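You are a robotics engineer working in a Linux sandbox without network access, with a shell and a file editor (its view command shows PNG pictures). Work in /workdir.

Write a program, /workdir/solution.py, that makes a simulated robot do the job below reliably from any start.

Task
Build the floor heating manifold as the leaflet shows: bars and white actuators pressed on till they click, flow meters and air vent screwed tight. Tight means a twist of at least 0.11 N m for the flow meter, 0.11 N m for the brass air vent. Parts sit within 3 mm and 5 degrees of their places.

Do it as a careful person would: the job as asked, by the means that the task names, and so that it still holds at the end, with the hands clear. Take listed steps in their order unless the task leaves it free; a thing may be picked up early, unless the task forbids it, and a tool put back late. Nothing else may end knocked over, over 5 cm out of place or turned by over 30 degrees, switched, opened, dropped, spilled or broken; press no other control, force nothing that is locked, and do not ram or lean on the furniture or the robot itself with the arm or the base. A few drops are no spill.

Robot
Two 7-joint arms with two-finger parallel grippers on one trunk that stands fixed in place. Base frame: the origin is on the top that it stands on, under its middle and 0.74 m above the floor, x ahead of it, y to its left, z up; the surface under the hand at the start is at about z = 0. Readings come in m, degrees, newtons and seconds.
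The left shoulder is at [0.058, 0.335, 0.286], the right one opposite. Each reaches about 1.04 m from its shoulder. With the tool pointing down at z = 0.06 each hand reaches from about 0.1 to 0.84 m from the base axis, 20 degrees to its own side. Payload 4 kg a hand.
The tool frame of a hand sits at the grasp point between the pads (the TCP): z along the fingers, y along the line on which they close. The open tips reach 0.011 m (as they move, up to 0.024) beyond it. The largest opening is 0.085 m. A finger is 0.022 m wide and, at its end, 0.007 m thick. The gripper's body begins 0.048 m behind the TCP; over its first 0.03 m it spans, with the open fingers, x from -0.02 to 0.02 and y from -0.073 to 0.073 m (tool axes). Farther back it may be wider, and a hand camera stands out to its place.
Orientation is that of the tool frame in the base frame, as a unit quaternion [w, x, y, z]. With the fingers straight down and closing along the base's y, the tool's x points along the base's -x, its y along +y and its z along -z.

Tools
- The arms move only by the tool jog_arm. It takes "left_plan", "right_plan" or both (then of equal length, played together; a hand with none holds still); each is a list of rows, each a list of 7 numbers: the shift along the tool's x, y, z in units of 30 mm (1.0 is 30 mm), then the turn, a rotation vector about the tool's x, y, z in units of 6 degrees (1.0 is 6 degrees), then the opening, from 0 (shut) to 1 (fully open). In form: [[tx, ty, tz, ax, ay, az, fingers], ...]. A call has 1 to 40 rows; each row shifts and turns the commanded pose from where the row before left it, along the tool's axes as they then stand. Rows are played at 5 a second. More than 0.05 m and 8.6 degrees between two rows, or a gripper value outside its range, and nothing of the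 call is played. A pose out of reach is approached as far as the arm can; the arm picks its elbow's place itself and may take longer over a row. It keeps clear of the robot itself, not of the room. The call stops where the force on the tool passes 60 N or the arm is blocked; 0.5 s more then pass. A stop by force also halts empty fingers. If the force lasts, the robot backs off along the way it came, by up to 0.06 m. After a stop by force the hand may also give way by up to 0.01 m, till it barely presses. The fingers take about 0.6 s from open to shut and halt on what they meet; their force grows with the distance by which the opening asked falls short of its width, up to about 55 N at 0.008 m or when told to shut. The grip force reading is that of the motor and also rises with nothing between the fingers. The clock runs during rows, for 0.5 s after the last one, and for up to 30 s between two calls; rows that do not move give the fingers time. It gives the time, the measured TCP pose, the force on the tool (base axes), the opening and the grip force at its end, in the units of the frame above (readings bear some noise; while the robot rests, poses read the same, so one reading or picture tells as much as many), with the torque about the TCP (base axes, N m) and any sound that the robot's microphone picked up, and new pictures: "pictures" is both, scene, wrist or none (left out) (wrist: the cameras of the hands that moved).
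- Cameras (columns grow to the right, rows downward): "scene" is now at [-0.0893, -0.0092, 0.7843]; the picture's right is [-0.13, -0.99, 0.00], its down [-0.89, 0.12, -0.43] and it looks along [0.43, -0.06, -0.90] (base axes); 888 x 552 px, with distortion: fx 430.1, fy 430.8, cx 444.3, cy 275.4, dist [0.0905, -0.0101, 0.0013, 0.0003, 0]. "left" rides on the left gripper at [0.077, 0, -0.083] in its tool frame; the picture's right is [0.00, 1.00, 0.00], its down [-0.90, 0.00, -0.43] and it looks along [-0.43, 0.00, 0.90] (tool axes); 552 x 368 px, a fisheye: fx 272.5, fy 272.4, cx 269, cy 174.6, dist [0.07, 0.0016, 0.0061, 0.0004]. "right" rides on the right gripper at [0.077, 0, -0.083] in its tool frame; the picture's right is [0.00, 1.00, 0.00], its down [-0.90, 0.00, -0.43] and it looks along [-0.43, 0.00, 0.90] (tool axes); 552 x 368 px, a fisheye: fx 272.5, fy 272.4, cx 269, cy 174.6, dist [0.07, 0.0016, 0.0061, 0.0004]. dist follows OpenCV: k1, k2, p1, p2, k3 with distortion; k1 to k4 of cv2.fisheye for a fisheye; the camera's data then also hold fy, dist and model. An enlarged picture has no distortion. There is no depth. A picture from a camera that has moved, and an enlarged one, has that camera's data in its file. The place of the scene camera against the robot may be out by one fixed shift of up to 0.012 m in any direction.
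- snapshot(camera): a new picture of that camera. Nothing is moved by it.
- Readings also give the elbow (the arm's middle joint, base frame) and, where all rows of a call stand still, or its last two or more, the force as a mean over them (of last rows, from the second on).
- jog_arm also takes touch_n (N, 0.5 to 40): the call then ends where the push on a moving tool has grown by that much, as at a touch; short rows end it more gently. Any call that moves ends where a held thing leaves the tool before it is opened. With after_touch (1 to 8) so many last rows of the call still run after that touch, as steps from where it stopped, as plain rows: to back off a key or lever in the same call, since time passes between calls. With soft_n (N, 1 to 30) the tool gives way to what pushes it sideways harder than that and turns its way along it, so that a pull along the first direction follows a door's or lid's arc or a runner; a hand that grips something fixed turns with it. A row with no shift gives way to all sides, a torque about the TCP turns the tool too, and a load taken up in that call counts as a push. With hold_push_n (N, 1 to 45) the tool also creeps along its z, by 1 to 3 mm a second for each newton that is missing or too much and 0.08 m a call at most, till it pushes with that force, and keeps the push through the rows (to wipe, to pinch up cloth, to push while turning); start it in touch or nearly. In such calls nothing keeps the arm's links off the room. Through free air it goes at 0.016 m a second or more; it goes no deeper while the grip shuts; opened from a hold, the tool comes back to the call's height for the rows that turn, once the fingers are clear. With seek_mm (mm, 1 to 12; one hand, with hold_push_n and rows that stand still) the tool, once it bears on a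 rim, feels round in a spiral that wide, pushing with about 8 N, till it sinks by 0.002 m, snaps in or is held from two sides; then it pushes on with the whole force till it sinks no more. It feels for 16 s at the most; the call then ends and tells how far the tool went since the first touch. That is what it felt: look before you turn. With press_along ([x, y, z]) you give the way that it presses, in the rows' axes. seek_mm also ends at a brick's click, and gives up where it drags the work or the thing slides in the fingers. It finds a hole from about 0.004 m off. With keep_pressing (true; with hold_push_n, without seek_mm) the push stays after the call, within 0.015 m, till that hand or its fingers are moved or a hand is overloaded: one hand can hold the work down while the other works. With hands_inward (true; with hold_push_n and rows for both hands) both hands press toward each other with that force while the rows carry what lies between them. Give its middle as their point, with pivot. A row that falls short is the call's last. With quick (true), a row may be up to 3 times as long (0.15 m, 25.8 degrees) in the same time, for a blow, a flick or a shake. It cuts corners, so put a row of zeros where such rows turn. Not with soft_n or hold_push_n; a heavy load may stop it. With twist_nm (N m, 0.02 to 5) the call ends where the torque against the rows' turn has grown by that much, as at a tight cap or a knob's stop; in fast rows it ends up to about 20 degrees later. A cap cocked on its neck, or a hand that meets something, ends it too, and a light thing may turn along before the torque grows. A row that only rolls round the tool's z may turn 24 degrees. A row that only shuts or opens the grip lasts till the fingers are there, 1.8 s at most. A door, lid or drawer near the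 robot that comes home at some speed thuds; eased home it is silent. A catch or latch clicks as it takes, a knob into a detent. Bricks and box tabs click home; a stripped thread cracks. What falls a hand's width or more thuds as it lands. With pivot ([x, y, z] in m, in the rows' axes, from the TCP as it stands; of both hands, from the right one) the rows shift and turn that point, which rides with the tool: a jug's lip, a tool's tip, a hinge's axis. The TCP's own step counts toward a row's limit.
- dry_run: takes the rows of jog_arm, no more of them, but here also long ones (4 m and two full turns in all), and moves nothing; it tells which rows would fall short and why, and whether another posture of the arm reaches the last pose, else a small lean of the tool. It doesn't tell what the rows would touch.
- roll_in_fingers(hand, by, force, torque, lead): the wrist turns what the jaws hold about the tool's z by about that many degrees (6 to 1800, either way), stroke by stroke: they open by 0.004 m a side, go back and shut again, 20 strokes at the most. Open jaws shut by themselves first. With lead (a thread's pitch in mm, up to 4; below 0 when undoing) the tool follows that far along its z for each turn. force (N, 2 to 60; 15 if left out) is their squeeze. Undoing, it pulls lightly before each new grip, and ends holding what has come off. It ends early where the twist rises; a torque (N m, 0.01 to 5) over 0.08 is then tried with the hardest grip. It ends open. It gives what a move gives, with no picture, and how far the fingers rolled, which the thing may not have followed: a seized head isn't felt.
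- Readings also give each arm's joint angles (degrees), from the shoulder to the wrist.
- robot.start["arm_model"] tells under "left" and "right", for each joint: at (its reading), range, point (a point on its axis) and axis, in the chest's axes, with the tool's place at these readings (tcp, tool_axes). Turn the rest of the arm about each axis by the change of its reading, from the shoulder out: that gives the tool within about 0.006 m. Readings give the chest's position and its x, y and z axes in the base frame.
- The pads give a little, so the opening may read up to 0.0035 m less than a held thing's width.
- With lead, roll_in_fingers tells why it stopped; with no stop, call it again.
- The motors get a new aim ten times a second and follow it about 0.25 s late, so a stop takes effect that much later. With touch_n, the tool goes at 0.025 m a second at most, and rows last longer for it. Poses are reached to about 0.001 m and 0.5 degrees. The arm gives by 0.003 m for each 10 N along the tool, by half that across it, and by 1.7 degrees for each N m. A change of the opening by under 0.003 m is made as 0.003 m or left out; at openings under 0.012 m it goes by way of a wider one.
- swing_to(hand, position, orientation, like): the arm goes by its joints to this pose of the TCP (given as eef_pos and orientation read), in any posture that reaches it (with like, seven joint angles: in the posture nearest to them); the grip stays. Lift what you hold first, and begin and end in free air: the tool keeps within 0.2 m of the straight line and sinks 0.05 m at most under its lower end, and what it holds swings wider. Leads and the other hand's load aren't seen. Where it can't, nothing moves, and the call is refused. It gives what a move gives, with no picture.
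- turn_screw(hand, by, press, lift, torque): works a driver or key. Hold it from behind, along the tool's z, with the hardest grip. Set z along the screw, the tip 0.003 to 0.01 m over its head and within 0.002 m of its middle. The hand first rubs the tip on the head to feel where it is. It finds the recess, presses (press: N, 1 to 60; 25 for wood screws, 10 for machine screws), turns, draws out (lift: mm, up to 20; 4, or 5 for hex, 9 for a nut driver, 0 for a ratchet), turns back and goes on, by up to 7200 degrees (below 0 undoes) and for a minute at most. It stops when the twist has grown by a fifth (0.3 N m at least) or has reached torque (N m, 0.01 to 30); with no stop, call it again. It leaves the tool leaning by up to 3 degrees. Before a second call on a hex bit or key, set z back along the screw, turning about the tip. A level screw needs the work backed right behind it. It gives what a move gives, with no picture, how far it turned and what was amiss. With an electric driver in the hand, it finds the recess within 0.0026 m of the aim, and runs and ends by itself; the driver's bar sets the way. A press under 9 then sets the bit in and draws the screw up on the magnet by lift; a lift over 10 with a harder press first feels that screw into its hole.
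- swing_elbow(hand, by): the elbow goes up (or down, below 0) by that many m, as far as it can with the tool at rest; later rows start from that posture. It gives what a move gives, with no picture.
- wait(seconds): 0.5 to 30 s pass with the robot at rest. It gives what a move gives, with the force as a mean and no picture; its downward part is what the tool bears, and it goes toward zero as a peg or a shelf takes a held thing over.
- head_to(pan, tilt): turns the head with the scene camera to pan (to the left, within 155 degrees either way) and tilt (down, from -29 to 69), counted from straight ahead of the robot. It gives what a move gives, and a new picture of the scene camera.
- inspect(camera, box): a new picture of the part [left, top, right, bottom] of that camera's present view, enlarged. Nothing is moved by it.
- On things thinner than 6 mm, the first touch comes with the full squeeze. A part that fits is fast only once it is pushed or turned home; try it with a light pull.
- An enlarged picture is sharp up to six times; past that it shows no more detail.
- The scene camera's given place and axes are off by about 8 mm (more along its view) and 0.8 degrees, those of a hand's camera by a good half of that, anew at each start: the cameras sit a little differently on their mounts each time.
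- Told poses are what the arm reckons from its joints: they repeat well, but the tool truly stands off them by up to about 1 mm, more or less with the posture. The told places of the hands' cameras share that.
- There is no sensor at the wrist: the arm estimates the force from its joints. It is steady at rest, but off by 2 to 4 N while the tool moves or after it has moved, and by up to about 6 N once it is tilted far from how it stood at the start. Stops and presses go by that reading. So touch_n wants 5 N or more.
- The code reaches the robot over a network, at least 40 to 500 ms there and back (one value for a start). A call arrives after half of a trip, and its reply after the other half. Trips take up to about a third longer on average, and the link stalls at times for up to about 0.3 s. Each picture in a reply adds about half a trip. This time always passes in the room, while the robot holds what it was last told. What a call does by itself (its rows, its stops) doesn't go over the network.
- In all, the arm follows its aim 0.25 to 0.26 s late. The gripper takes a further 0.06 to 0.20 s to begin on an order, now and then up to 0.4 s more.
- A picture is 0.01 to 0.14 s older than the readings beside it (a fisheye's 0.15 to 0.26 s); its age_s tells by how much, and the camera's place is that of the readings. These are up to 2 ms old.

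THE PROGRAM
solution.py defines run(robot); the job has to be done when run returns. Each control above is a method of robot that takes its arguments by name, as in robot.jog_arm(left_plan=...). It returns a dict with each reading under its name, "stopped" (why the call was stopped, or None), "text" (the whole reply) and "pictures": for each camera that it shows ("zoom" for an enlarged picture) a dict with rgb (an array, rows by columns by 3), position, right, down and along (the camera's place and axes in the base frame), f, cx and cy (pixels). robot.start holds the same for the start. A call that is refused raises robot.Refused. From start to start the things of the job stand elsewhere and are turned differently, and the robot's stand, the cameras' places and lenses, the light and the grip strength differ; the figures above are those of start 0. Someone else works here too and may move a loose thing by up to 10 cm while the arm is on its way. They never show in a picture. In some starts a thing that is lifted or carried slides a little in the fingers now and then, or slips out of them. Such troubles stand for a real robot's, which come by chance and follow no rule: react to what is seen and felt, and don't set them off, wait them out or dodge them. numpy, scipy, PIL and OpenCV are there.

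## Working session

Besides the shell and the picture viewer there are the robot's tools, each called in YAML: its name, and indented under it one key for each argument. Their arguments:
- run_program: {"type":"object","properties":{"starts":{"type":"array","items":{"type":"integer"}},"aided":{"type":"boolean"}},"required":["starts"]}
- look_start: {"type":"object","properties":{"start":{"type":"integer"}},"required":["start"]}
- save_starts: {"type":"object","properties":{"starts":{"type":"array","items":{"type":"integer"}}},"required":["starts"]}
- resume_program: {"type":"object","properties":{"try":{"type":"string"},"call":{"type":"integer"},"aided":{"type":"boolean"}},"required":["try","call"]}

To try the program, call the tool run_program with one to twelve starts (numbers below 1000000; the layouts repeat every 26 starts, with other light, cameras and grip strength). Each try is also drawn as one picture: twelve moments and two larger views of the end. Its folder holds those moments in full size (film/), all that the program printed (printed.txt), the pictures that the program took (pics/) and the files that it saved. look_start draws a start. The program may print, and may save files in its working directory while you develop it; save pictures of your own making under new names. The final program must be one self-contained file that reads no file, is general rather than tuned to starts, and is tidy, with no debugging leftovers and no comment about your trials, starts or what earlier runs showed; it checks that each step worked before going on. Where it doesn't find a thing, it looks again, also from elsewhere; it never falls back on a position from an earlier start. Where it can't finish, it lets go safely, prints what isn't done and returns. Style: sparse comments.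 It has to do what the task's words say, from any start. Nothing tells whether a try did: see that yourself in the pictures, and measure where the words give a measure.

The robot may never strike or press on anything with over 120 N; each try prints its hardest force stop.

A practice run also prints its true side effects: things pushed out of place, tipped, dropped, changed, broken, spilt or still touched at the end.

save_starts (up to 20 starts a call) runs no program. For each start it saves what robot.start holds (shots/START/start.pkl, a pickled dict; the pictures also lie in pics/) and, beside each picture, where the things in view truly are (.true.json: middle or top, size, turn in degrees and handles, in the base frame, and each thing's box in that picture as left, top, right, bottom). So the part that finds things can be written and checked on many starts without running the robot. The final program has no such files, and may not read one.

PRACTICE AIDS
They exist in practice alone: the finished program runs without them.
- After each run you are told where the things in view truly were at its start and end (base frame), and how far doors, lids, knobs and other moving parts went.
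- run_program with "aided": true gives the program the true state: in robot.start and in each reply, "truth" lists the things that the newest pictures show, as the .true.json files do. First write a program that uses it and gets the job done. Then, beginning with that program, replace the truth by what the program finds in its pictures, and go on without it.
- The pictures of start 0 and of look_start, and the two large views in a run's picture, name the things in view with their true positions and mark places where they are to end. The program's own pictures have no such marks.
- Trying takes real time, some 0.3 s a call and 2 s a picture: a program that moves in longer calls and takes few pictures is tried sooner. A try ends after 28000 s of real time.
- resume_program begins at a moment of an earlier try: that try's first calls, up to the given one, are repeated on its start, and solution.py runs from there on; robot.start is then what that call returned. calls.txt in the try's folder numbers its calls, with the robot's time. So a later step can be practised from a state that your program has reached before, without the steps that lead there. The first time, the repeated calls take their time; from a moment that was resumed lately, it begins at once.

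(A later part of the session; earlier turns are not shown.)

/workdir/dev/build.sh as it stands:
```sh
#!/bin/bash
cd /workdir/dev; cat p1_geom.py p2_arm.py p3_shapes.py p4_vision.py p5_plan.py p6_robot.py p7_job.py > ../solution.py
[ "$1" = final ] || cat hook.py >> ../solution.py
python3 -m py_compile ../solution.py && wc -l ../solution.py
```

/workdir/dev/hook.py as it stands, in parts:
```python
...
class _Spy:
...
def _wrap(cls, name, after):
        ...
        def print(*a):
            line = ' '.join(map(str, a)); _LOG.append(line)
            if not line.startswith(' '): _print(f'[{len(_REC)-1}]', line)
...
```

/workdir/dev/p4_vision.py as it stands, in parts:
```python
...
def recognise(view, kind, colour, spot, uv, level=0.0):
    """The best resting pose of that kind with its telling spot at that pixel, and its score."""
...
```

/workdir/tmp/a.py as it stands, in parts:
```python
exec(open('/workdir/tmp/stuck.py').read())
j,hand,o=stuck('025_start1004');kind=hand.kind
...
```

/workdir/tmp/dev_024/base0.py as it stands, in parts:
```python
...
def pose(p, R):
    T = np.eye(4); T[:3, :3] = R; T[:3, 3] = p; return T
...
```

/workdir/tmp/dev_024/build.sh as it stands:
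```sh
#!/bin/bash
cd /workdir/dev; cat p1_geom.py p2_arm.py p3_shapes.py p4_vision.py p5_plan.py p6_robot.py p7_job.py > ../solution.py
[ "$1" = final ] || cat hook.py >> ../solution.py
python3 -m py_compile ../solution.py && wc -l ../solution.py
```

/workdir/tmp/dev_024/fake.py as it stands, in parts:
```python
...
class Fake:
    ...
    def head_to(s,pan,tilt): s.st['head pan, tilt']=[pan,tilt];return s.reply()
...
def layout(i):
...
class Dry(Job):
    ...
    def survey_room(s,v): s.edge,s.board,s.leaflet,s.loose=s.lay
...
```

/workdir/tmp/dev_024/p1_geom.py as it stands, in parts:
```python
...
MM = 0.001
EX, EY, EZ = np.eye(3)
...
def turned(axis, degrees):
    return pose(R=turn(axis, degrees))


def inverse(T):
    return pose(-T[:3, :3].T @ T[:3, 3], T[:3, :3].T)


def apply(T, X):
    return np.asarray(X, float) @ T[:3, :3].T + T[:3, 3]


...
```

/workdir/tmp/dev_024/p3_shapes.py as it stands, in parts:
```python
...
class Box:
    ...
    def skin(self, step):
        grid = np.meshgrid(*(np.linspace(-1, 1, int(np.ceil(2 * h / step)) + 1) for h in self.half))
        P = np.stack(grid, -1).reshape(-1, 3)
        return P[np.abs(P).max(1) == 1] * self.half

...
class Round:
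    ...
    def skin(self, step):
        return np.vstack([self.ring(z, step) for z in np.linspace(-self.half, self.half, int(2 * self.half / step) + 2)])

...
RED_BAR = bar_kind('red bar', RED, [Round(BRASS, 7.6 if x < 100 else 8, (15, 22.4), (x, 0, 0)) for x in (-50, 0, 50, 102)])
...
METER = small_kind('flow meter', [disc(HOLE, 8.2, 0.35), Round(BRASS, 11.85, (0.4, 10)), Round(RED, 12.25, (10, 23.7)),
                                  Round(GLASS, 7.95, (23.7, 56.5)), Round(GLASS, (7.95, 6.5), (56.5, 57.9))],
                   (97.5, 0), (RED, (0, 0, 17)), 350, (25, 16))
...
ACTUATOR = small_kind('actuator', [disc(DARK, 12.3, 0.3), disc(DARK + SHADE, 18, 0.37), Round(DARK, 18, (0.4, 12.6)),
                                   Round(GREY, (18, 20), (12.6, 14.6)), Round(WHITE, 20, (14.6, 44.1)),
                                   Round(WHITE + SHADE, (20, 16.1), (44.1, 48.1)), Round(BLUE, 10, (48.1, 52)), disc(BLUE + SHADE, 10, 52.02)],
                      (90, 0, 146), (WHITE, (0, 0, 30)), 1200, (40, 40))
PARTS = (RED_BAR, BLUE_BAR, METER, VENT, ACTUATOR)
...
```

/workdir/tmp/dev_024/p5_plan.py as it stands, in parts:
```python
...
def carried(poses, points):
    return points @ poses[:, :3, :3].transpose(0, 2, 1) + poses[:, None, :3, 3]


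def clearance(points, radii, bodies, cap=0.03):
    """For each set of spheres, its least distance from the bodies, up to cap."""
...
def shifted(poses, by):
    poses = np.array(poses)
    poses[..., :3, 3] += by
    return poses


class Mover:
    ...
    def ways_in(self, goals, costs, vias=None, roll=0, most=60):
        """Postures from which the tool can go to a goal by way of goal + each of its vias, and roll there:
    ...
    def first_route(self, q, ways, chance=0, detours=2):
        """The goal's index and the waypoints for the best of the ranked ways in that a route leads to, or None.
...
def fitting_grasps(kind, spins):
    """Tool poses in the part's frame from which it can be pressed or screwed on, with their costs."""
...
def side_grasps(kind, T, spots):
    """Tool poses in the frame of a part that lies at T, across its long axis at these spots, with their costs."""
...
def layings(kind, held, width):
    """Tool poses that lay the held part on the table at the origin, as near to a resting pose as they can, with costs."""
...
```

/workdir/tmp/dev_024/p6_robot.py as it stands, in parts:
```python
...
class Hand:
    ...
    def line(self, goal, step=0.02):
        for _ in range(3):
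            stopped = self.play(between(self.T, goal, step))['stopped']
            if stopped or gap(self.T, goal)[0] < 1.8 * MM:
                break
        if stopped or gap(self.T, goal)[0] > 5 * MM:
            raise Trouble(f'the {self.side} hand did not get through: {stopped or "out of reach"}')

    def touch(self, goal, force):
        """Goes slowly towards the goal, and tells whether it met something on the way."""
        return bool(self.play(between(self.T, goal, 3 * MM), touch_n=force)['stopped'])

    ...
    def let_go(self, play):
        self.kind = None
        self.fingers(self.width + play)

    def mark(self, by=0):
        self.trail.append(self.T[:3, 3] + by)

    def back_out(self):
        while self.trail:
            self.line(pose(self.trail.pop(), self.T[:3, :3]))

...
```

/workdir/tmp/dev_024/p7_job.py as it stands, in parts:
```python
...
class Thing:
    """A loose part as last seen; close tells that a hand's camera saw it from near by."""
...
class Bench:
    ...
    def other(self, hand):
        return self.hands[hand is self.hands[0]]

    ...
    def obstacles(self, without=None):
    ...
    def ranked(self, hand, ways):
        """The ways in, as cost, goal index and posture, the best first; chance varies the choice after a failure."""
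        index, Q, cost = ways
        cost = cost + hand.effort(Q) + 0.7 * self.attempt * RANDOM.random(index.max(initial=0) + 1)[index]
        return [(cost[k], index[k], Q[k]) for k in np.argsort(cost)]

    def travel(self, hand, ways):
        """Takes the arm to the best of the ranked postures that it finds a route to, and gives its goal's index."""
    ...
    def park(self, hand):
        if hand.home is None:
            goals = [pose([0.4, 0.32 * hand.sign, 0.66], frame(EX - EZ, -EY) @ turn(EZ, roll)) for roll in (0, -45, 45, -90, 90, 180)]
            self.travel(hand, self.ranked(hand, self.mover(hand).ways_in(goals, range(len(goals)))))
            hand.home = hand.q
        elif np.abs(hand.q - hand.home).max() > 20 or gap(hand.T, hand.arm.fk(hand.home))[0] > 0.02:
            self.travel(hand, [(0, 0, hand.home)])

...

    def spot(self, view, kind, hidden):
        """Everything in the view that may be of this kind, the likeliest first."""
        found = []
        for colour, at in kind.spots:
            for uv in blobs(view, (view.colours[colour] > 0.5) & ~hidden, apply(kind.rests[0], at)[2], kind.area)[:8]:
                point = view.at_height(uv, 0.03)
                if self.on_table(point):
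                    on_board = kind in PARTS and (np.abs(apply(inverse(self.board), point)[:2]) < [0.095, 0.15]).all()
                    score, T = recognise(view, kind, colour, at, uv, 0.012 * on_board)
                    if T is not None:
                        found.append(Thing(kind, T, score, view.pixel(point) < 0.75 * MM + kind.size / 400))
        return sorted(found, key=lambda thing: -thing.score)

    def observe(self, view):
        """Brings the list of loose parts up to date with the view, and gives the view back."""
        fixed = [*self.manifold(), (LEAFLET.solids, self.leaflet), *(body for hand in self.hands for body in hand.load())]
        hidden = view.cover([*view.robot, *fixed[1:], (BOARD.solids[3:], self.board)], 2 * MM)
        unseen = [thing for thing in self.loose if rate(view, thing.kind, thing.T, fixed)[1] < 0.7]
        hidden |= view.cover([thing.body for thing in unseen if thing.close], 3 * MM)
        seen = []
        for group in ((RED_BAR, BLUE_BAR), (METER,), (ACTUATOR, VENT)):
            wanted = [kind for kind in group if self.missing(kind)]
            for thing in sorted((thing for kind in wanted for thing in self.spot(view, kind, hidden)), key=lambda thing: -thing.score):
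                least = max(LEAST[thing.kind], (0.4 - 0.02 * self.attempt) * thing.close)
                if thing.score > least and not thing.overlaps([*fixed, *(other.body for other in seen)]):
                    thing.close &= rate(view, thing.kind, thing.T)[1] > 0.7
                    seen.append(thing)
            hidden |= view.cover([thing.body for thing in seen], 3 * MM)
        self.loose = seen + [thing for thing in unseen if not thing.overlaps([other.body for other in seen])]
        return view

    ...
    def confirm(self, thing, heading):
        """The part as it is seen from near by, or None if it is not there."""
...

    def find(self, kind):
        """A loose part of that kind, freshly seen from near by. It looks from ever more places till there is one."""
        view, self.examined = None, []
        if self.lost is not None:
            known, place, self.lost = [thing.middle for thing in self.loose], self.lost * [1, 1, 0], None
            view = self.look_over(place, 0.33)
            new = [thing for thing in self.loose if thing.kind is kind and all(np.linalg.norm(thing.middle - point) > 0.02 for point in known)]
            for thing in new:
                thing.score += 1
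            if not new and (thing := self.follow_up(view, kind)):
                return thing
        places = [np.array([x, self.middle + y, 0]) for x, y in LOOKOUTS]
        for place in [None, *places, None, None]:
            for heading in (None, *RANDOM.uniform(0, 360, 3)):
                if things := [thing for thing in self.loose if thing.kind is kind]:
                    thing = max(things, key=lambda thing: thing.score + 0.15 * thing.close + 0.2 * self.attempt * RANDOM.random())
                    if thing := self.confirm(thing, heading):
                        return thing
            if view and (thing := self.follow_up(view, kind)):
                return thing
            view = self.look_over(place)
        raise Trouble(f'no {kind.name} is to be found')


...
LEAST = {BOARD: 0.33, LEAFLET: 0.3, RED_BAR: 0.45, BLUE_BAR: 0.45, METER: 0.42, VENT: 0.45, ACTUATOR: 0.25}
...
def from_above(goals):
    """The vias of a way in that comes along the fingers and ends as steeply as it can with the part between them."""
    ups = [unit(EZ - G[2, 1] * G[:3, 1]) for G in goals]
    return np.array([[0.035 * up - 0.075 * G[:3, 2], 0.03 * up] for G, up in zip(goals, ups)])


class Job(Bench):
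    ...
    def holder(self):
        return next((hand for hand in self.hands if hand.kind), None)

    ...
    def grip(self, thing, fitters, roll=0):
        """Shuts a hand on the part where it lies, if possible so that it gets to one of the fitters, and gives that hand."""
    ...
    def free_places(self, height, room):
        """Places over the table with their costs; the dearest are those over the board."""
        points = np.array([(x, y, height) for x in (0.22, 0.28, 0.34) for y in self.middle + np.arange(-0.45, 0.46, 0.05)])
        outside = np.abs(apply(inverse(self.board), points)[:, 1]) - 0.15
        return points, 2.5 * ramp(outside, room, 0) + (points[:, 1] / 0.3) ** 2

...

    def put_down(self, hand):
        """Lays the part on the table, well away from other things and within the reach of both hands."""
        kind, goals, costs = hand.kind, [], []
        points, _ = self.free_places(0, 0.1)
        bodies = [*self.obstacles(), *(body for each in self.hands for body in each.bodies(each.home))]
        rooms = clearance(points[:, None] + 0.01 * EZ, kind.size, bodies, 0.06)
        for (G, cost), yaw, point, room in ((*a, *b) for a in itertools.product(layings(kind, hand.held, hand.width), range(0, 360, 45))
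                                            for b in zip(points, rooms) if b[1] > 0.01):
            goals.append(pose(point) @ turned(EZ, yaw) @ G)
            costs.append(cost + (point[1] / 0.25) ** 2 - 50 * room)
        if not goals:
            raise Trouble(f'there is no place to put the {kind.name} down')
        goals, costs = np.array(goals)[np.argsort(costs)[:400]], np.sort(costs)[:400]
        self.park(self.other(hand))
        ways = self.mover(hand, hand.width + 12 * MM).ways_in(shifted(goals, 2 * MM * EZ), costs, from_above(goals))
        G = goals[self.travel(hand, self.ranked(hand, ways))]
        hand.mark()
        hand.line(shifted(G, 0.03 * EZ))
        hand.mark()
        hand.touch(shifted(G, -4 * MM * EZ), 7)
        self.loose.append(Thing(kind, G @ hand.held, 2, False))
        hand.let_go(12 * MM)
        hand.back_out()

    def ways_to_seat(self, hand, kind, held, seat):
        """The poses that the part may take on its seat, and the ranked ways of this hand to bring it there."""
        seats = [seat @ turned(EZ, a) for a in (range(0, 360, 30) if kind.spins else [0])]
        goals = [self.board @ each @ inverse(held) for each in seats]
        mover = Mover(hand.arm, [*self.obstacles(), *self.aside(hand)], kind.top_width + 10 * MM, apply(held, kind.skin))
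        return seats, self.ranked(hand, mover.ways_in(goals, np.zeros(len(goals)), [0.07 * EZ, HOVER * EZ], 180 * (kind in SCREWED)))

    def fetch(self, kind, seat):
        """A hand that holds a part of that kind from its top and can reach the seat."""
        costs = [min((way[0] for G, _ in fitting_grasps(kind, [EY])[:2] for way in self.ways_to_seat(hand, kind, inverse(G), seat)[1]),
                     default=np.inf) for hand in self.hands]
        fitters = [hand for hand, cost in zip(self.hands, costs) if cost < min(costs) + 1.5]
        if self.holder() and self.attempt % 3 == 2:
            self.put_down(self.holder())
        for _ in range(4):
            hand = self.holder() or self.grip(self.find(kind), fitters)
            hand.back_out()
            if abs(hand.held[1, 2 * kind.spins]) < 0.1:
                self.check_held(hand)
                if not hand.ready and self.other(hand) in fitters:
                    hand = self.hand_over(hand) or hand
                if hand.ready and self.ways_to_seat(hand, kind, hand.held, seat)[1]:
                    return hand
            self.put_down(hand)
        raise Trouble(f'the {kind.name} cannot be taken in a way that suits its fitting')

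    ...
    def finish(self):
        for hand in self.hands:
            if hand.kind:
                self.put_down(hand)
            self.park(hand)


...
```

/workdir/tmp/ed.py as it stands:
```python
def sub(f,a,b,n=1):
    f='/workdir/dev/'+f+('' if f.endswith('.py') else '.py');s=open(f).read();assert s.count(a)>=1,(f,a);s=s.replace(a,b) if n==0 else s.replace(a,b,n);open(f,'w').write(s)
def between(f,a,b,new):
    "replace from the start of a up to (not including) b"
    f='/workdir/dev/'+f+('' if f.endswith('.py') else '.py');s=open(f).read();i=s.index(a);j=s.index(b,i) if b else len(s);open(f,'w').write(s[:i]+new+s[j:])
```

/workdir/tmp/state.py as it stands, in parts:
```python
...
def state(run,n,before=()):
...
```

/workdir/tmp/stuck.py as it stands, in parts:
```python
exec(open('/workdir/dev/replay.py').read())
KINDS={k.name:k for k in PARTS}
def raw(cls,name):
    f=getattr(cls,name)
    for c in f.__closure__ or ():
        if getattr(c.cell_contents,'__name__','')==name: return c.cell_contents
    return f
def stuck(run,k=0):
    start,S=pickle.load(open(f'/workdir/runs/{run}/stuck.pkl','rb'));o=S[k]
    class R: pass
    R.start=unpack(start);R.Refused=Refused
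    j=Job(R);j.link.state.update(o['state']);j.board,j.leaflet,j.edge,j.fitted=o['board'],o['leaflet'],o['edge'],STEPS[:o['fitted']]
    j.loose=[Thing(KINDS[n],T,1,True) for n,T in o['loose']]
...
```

```bash
cd /workdir; cat > tmp/e8.py <<'EOF'
import sys; sys.path.insert(0,'/workdir/tmp')
from ed import *
between('p7_job','    def put_down(self, hand):','    def ways_to_seat','''    def ways_down(self, hand):
        """Tool poses that lay the held part on the table, well away from other things and within the reach of both hands,
        and the ranked ways to them."""
        choices = itertools.product(layings(hand.kind, hand.held, hand.width), range(0, 360, 30), self.free_places(0, 0.1)[0])
        goals, costs = map(np.array, zip(*((pose(point) @ turned(EZ, yaw) @ G, cost + (point[1] / 0.25) ** 2)
                                           for (G, cost), yaw, point in choices)))
        bodies = [*self.obstacles(), *(body for each in self.hands for body in each.bodies(each.home))]
        rooms = clearance(carried(goals @ hand.held, hand.kind.skin[::13]), 0, bodies, 0.07)
        goals, costs = goals[rooms > 0.015], (costs - 50 * rooms)[rooms > 0.015]
        mover = self.mover(hand, hand.width + 12 * MM)
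        return goals, self.ranked(hand, mover.ways_in(shifted(goals, 2 * MM * EZ), costs, from_above(goals)))

    def put_down(self, hand):
        self.park(self.other(hand))
        goals, ways = self.ways_down(hand)
        G = goals[self.travel(hand, ways)]
        hand.mark()
        hand.line(shifted(G, 0.03 * EZ))
        self.lower(hand, G)

    def lower(self, hand, G):
        """Lets the held part down towards that pose of the tool till it rests, and lets go of it."""
        hand.mark()
        hand.touch(shifted(G, -4 * MM * EZ), 7)
        self.loose.append(Thing(hand.kind, G @ hand.held, 2, False))
        hand.let_go(12 * MM)
        hand.back_out()

''')
sub('p7_job','''            if hand.kind:
                self.put_down(hand)
            self.park(hand)
''','''            if hand.kind and self.attempt < 2:
                self.put_down(hand)
            elif hand.kind:
                self.lower(hand, shifted(hand.T, -apply(hand.T @ hand.held, hand.kind.skin)[:, 2].min() * EZ))
        for hand in self.hands:
            self.park(hand)
''')
sub('p7_job','''    def spot(self, view, kind, hidden):''','''    def on_board(self, point, margin=0):
        return (np.abs(apply(inverse(self.board), point)[:2]) < np.add([0.095, 0.15], margin)).all()

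    def spot(self, view, kind, hidden):''')
sub('p7_job','''                    on_board = kind in PARTS and (np.abs(apply(inverse(self.board), point)[:2]) < [0.095, 0.15]).all()
                    score, T = recognise(view, kind, colour, at, uv, 0.012 * on_board)
''','''                    score, T = recognise(view, kind, colour, at, uv, 0.012 * (kind in PARTS and self.on_board(point)))
''')
sub('p7_job','''    def find(self, kind):''','''    def check_board(self):
        """Looks closely at whatever seemed from afar to lie on the board, where it would be in the way."""
        for thing in [thing for thing in self.loose if not thing.close and self.on_board(thing.middle, 0.01)]:
            if thing in self.loose:
                with contextlib.suppress(Trouble):
                    self.confirm(thing, None)

    def find(self, kind):''')
sub('p7_job','''            hand = self.holder() or self.grip(self.find(kind), fitters)
''','''            hand = self.holder() or self.grip(self.find(kind), fitters)
''')
EOF
python3 tmp/e8.py; grep -n "def fetch" -A22 dev/p7_job.py; grep -h -A12 'set_up' runs/0{18,19,22,23,25}*/log.txt | head -5; python3 - <<'EOF'
import re,glob
# phantoms in the first scene observation
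for f in sorted(glob.glob('/workdir/runs/0*/log.txt')):
    if int(f.split('/')[3][:3])<16: continue
    L=open(f).read().split('\n')
    b=[l for l in L if 'calibrate' in l]
    n=0
    for l in L:
        m=re.match(r'        (.+?) ([\d.]+) (close)? \[(.*?)\] err \[(.*?)\]',l)
        if m:
            e=[float(x) for x in m[5].split()];p=[float(x) for x in m[4].split()]
            if max(map(abs,e))>40 and p[2]>25: print(f.split('/')[3],m[1],m[2],m[3],p,e);n+=1
            if n>2: break
EOF
```

```text
536:    def fetch(self, kind, seat):
537-        """A hand that holds a part of that kind from its top and can reach the seat."""
538-        costs = [min((way[0] for G, _ in fitting_grasps(kind, [EY])[:2] for way in self.ways_to_seat(hand, kind, inverse(G), seat)[1]),
539-                     default=np.inf) for hand in self.hands]
540-        fitters = [hand for hand, cost in zip(self.hands, costs) if cost < min(costs) + 1.5]
541-        if self.holder() and self.attempt % 3 == 2:
542-            self.put_down(self.holder())
543-        for _ in range(4):
544-            hand = self.holder() or self.grip(self.find(kind), fitters)
545-            hand.back_out()
546-            if abs(hand.held[1, 2 * kind.spins]) < 0.1:
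547-                self.check_held(hand)
548-                if not hand.ready and self.other(hand) in fitters:
549-                    hand = self.hand_over(hand) or hand
550-                if hand.ready and self.ways_to_seat(hand, kind, hand.held, seat)[1]:
551-                    return hand
552-            self.put_down(hand)
553-        raise Trouble(f'the {kind.name} cannot be taken in a way that suits its fitting')
554-
555-    def refit_board(self, view, others=()):
556-        """The board's pose as this view has it, by all that is built on it."""
557-        whole = Kind('manifold', [solid for solids, T in self.manifold() for solid in moved(solids, inverse(self.board) @ T)], [], [], 0, 4)
558-        return fit([view], whole, self.board, [1.5, 1.5, 1, 0.1, 0.1, 0.3], [3, 2, 1.2, 0.8], [*others, *(thing.body for thing in self.loose)])
  [38] 107s cpu 29.2 set_up scene [ 2.8 -4.7 10.3] [ 0.3 -0.3 -0.1]
  [39] 124s cpu 0.0 travel left [311.2 151.8 246.3] z [ 2.1 -0.  -9.8] q [ 37.  -2.  -6. 122.  10.  51. -49.] cost 0.18 n 454
  [40] 124s cpu 6.8 observe 
        red bar 0.87 close [368.8 148.2  17.1] err [-0.3 -2.8 -1. ] tilt 80.0/80
        air vent 0.86 close [279.6 164.7  14.7] err [-0.4 -2.3 -0.3] tilt 88.0/88
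019_start10 actuator 0.33 None [337.2, -33.2, 32.0] [117.2, 318.8, 12.0]
019_start10 actuator 0.32 None [337.1, -33.5, 32.0] [117.1, 318.5, 12.0]
019_start10 actuator 0.32 None [337.1, -33.6, 32.0] [117.1, 318.4, 12.0]
020_start12 air vent 0.53 None [192.9, -97.2, 27.2] [-37.1, -99.2, 12.2]
021_start20 actuator 0.33 None [205.8, -48.6, 32.0] [113.8, -138.6, 12.0]
022_start17 actuator 0.25 None [300.6, -158.1, 32.0] [94.6, 93.9, 12.0]
022_start17 actuator 0.25 None [300.6, -158.1, 32.0] [94.6, 93.9, 12.0]
022_start17 actuator 0.27 None [289.6, -5.9, 39.2] [-7.4, 74.1, 7.2]
022_start22 actuator 1.25 None [293.1, -303.2, 39.2] [-4.9, -104.2, 7.2]
022_start22 actuator 0.26 None [288.0, -308.5, 39.2] [-14.0, -53.5, 1.2]
022_start5 actuator 0.29 None [246.6, -147.5, 39.2] [-6.4, 255.5, 19.2]
023_start14 actuator 0.31 None [302.9, 102.9, 39.2] [-48.1, 344.9, 19.2]
023_start14 actuator 0.30 None [302.8, 102.3, 39.2] [-48.2, 344.3, 19.2]
023_start14 actuator 0.35 None [305.9, 100.4, 39.2] [-45.1, 342.4, 19.2]
023_start3 actuator 0.29 None [294.3, -236.2, 32.0] [52.3, 113.8, 12.0]
023_start3 actuator 0.26 None [304.3, -100.5, 32.0] [133.3, 3.5, 12.0]
023_start3 actuator 0.29 None [294.3, -236.2, 32.0] [52.3, 113.8, 12.0]
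025_start1006 actuator 0.35 None [297.4, -289.3, 32.0] [118.4, 249.7, 12.0]
025_start1006 actuator 0.27 None [305.9, -149.7, 32.0] [126.9, 389.3, 12.0]
025_start1006 actuator 0.27 None [305.9, -149.7, 32.0] [126.9, 389.3, 12.0]
```

```bash
cd /workdir; cat > tmp/e9.py <<'EOF'
import sys; sys.path.insert(0,'/workdir/tmp')
from ed import *
sub('p7_job','''                least = max(LEAST[thing.kind], (0.4 - 0.02 * self.attempt) * thing.close)
''','''                # From afar, the shine of the steel on the board looks much like a white part.
                least = max(LEAST[thing.kind], 0.4 - 0.02 * self.attempt if thing.close else 0.42 * self.on_board(thing.middle, 0.01))
''')
sub('p7_job','''        costs = [min((way[0] for G, _ in fitting_grasps''','''        if self.holder() and self.attempt % 3 == 2:
            self.put_down(self.holder())
        if not self.holder():
            self.check_board()
        costs = [min((way[0] for G, _ in fitting_grasps''')
sub('p7_job','''cost < min(costs) + 1.5]
        if self.holder() and self.attempt % 3 == 2:
            self.put_down(self.holder())
''','''cost < min(costs) + 1.5]
''')
EOF
python3 tmp/e9.py; cat > tmp/a.py <<'EOF'
exec(open('/workdir/tmp/stuck.py').read())
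j,hand,o=stuck('025_start1004');kind=hand.kind
t=time.time();goals,ways=j.ways_down(hand);print(len(goals),len(ways),time.time()-t,[(round(w[0],2),goals[w[1]][:3,3]*1000,w[2].round()) for w in ways[:3]])
t=time.time();print(j.mover(hand).first_route(hand.q,ways),time.time()-t)
EOF
python3 tmp/a.py
cat > tmp/t_down.py <<'EOF'
import os; os.environ['OPENBLAS_NUM_THREADS']='1'
import sys
args=sys.argv[1:];sys.argv=sys.argv[:1]
exec(open('/workdir/dev/fake.py').read())
for i in map(int,args):
    r=Fake(i);job=Dry(r);job.lay=layout(i);r.job=job;r.high=[];job.edge=job.lay[0]
    for hand in job.hands: hand.line(shifted(hand.T,max(0,.41-hand.T[2,3])*EZ))
    for hand in job.hands: job.park(hand)
    r.head_to(0,62);job.link.state.update(r.st);job.survey_room(0);all_=list(job.loose);out=[]
    for kind in (RED_BAR,METER,ACTUATOR):
        job.loose=list(all_);job.loose.remove([t for t in all_ if t.kind is kind][0])
        for hand in job.hands:
            for G in (fitting_grasps(kind,[EY])[0][0],side_grasps(kind,kind.rests[0],(12,))[0][0] if not kind.spins else [g for g,c in sorted(side_grasps(kind,kind.rests[0],(12,)),key=lambda x:x[1])][0]):
                hand.kind,hand.held=kind,inverse(G);r.st[hand.side+'_grip_width']=kind.width;job.link.state.update(r.st)
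                t=time.time();goals,ways=job.ways_down(hand)
                out.append(f'{len(ways)}'+(f'({ways[0][0]:.1f})' if ways else '!!!'));hand.kind=None
    print(i,*out,flush=True)
EOF
(python3 tmp/t_down.py 0 1 2 3 4 5 6 7 8 9 10 11 12 > tmp/da.txt 2>&1 &  python3 tmp/t_down.py 13 14 15 16 17 18 19 20 21 22 23 24 25 > tmp/db.txt 2>&1; wait); cat tmp/da.txt tmp/db.txt | cut -c1-200
```

```text
312 620 2.6466188430786133 [(np.float64(-0.53), array([356.5,  95.6,  37. ]), array([ 38.,  21.,  -0., 113.,   0.,  46.,  82.])), (np.float64(-0.52), array([356.5,  95.6,  37. ]), array([ 61.,  23.,  30., 114., -15.,  47.,  98.])), (np.float64(-0.39), array([313., -33.,  37.]), array([ 55.,  28.,  -0., 101.,   0.,  51., 125.]))]
(np.int64(20), [array([ 16.5,  40.4,   0.9, 108.2, -40.5,  65.6,  74.3]), array([ 28. ,  31.8,   0.9, 103.7, -20.1,  62.2,  77.4]), array([ 38. ,  21.3,  -0.1, 112.9,   0.1,  45.8,  81.8])]) 0.12422752380371094
0 1000(-0.5) 339(2.1) 423(-0.5) 461(2.5) 433(-1.1) 393(1.1) 598(-1.3) 576(-0.1) 469(-0.5) 314(-0.5) 605(-1.0) 597(-0.9)
1 230(0.2) 272(2.8) 263(-0.8) 301(4.0) 324(-1.0) 515(0.4) 609(-1.4) 249(-0.1) 344(-0.7) 256(-0.3) 645(-1.0) 490(-0.8)
2 663(-1.6) 347(1.5) 712(-1.8) 480(1.9) 225(-0.8) 306(1.1) 401(-1.6) 305(-0.4) 412(-0.3) 422(-0.2) 415(-1.5) 385(-1.3)
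3 372(-1.0) 325(1.7) 586(-1.3) 311(2.5) 223(-1.0) 258(0.9) 594(-1.5) 424(-0.4) 211(-1.0) 249(-1.0) 544(-1.4) 426(-1.4)
4 499(0.1) 408(3.2) 302(-0.3) 310(3.8) 635(-0.5) 482(0.8) 457(-0.5) 501(0.8) 783(-1.9) 743(-1.4) 505(-0.6) 515(-0.4)
5 478(-2.4) 268(0.9) 900(-2.4) 320(1.1) 628(-2.7) 644(-1.0) 686(-2.7) 715(-1.0) 622(-2.5) 639(-2.5) 742(-2.6) 736(-2.4)
6 313(-1.6) 244(1.0) 680(-2.2) 263(1.9) 270(-2.4) 274(0.2) 800(-2.4) 668(-1.1) 257(-1.9) 295(-1.6) 814(-2.2) 741(-2.2)
7 347(-1.0) 338(1.6) 660(-1.5) 345(2.6) 97(-1.1) 138(0.7) 739(-2.2) 661(-1.1) 289(-0.9) 530(-0.8) 590(-1.5) 579(-1.5)
8 538(-0.5) 474(2.6) 674(-0.7) 493(2.9) 342(-1.9) 199(0.5) 845(-2.2) 720(-0.9) 410(-0.4) 437(-0.2) 797(-0.7) 648(-0.5)
9 438(-1.5) 399(1.2) 774(-2.1) 584(1.4) 447(-2.0) 268(0.4) 776(-2.0) 596(-0.6) 409(-1.4) 294(-1.4) 710(-1.5) 693(-1.5)
10 748(-0.8) 458(1.7) 647(-1.3) 485(2.0) 465(-2.4) 444(-0.3) 750(-2.6) 676(-1.2) 388(-1.3) 341(-1.2) 666(-1.4) 641(-1.4)
11 735(-0.3) 329(2.9) 371(-0.8) 396(3.2) 687(-0.8) 432(0.5) 668(-1.4) 409(-0.2) 241(-0.8) 534(-0.8) 442(-0.9) 254(-0.8)
12 666(-2.3) 310(1.2) 798(-2.0) 461(1.4) 308(-1.3) 285(0.5) 695(-1.6) 530(-0.5) 302(-1.3) 235(-1.3) 675(-1.6) 571(-1.6)
13 526(-2.3) 302(1.1) 802(-2.2) 559(1.2) 469(-1.9) 372(0.2) 853(-2.3) 724(-1.1) 253(-1.5) 193(-1.3) 729(-2.0) 706(-2.0)
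14 684(-0.2) 255(2.5) 129(0.6) 193(3.1) 390(-1.0) 513(0.5) 384(-1.0) 391(0.3) 351(-0.6) 379(-0.6) 357(-0.5) 343(-0.3)
15 669(-2.1) 371(1.3) 759(-2.1) 488(1.3) 557(-1.4) 393(0.8) 742(-1.5) 653(-0.2) 399(-0.8) 400(-0.6) 727(-1.4) 671(-1.4)
16 628(-0.7) 598(2.2) 751(-0.8) 617(2.7) 389(-2.5) 384(-0.7) 861(-2.5) 768(-1.3) 527(-1.7) 611(-1.5) 815(-1.7) 782(-1.5)
17 321(-0.9) 351(1.5) 415(-1.4) 418(1.9) 223(-1.1) 467(1.0) 754(-2.1) 675(-1.0) 171(-0.5) 531(-0.4) 752(-2.1) 688(-2.1)
18 458(-2.7) 293(0.7) 830(-2.6) 601(0.8) 440(-2.6) 456(-0.4) 847(-2.6) 742(-1.2) 343(-2.1) 349(-2.1) 804(-2.5) 747(-2.5)
19 558(-1.6) 384(1.4) 704(-1.6) 456(1.8) 409(-2.3) 357(-0.1) 816(-2.3) 719(-0.7) 433(-1.9) 327(-1.7) 820(-1.9) 764(-1.6)
20 736(-2.0) 416(2.1) 519(-0.1) 579(1.9) 836(-2.2) 691(-0.8) 856(-2.0) 658(0.3) 745(-2.0) 643(-2.0) 406(-1.4) 390(-1.3)
21 433(-1.0) 315(1.7) 599(-1.4) 358(1.9) 279(-1.5) 221(0.9) 631(-1.8) 503(-0.7) 337(-1.1) 300(-1.0) 605(-1.8) 548(-1.8)
22 604(-1.9) 378(1.2) 876(-2.1) 459(1.3) 389(-2.3) 288(0.0) 710(-2.3) 658(-0.6) 381(-2.0) 325(-1.6) 715(-2.0) 690(-1.7)
23 681(-2.1) 323(1.4) 752(-1.9) 432(1.5) 250(-1.9) 599(0.8) 659(-2.0) 512(-0.3) 233(-1.5) 223(-1.2) 673(-1.5) 585(-1.4)
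24 512(-0.2) 586(3.2) 163(1.4) 544(2.8) 673(-1.5) 532(-0.0) 289(-1.1) 222(0.8) 708(-2.2) 614(-2.1) 298(-1.4) 259(-1.1)
25 683(-1.2) 413(1.6) 714(-1.3) 661(2.3) 705(-2.6) 785(-0.9) 917(-2.6) 821(-1.4) 595(-1.9) 645(-1.7) 819(-2.0) 680(-1.9)
```

```bash
cd /workdir; python3 - <<'EOF'
import sys; sys.path.insert(0,'/workdir/tmp')
from ed import *
sub('p7_job',"0.03 * up] for G, up in zip(goals, ups)])","0.03 * up] for G, up in zip(goals, ups)]).reshape(-1, 2, 3)")
EOF
cat >> dev/hook.py <<'EOF'
_wrap(Bench, 'confirm', lambda s, r, t, h: f'{t.kind.name} {t.score:.2f} at {t.middle*1000} ' + ('NONE' if r is None else f'-> {r.score:.2f}'))
EOF
dev/build.sh; (OPENBLAS_NUM_THREADS=1 timeout 400 python3 dev/fake.py 16 > tmp/f10.txt 2>&1; grep -hv takes tmp/f10.txt | tail -5 | cut -c1-200); rm -rf tmp/dev_026; cp -r dev tmp/dev_026
```

```text
2084 ../solution.py
layout 16 edge 0.40
   HIGH hand_over actuator right [167. 349. 349. 351. 403. 361.] [  52.3 -479.4   93.7] [-102.   35.  -46.  136.   37.   57.  160.] -> [340.  71. 110.] [ 20.  60.   0. 132.  68. -79.  11.]
  calls 415 swing s 329 time 122 carry n 95 [ 93. 135. 176. 403.]
```

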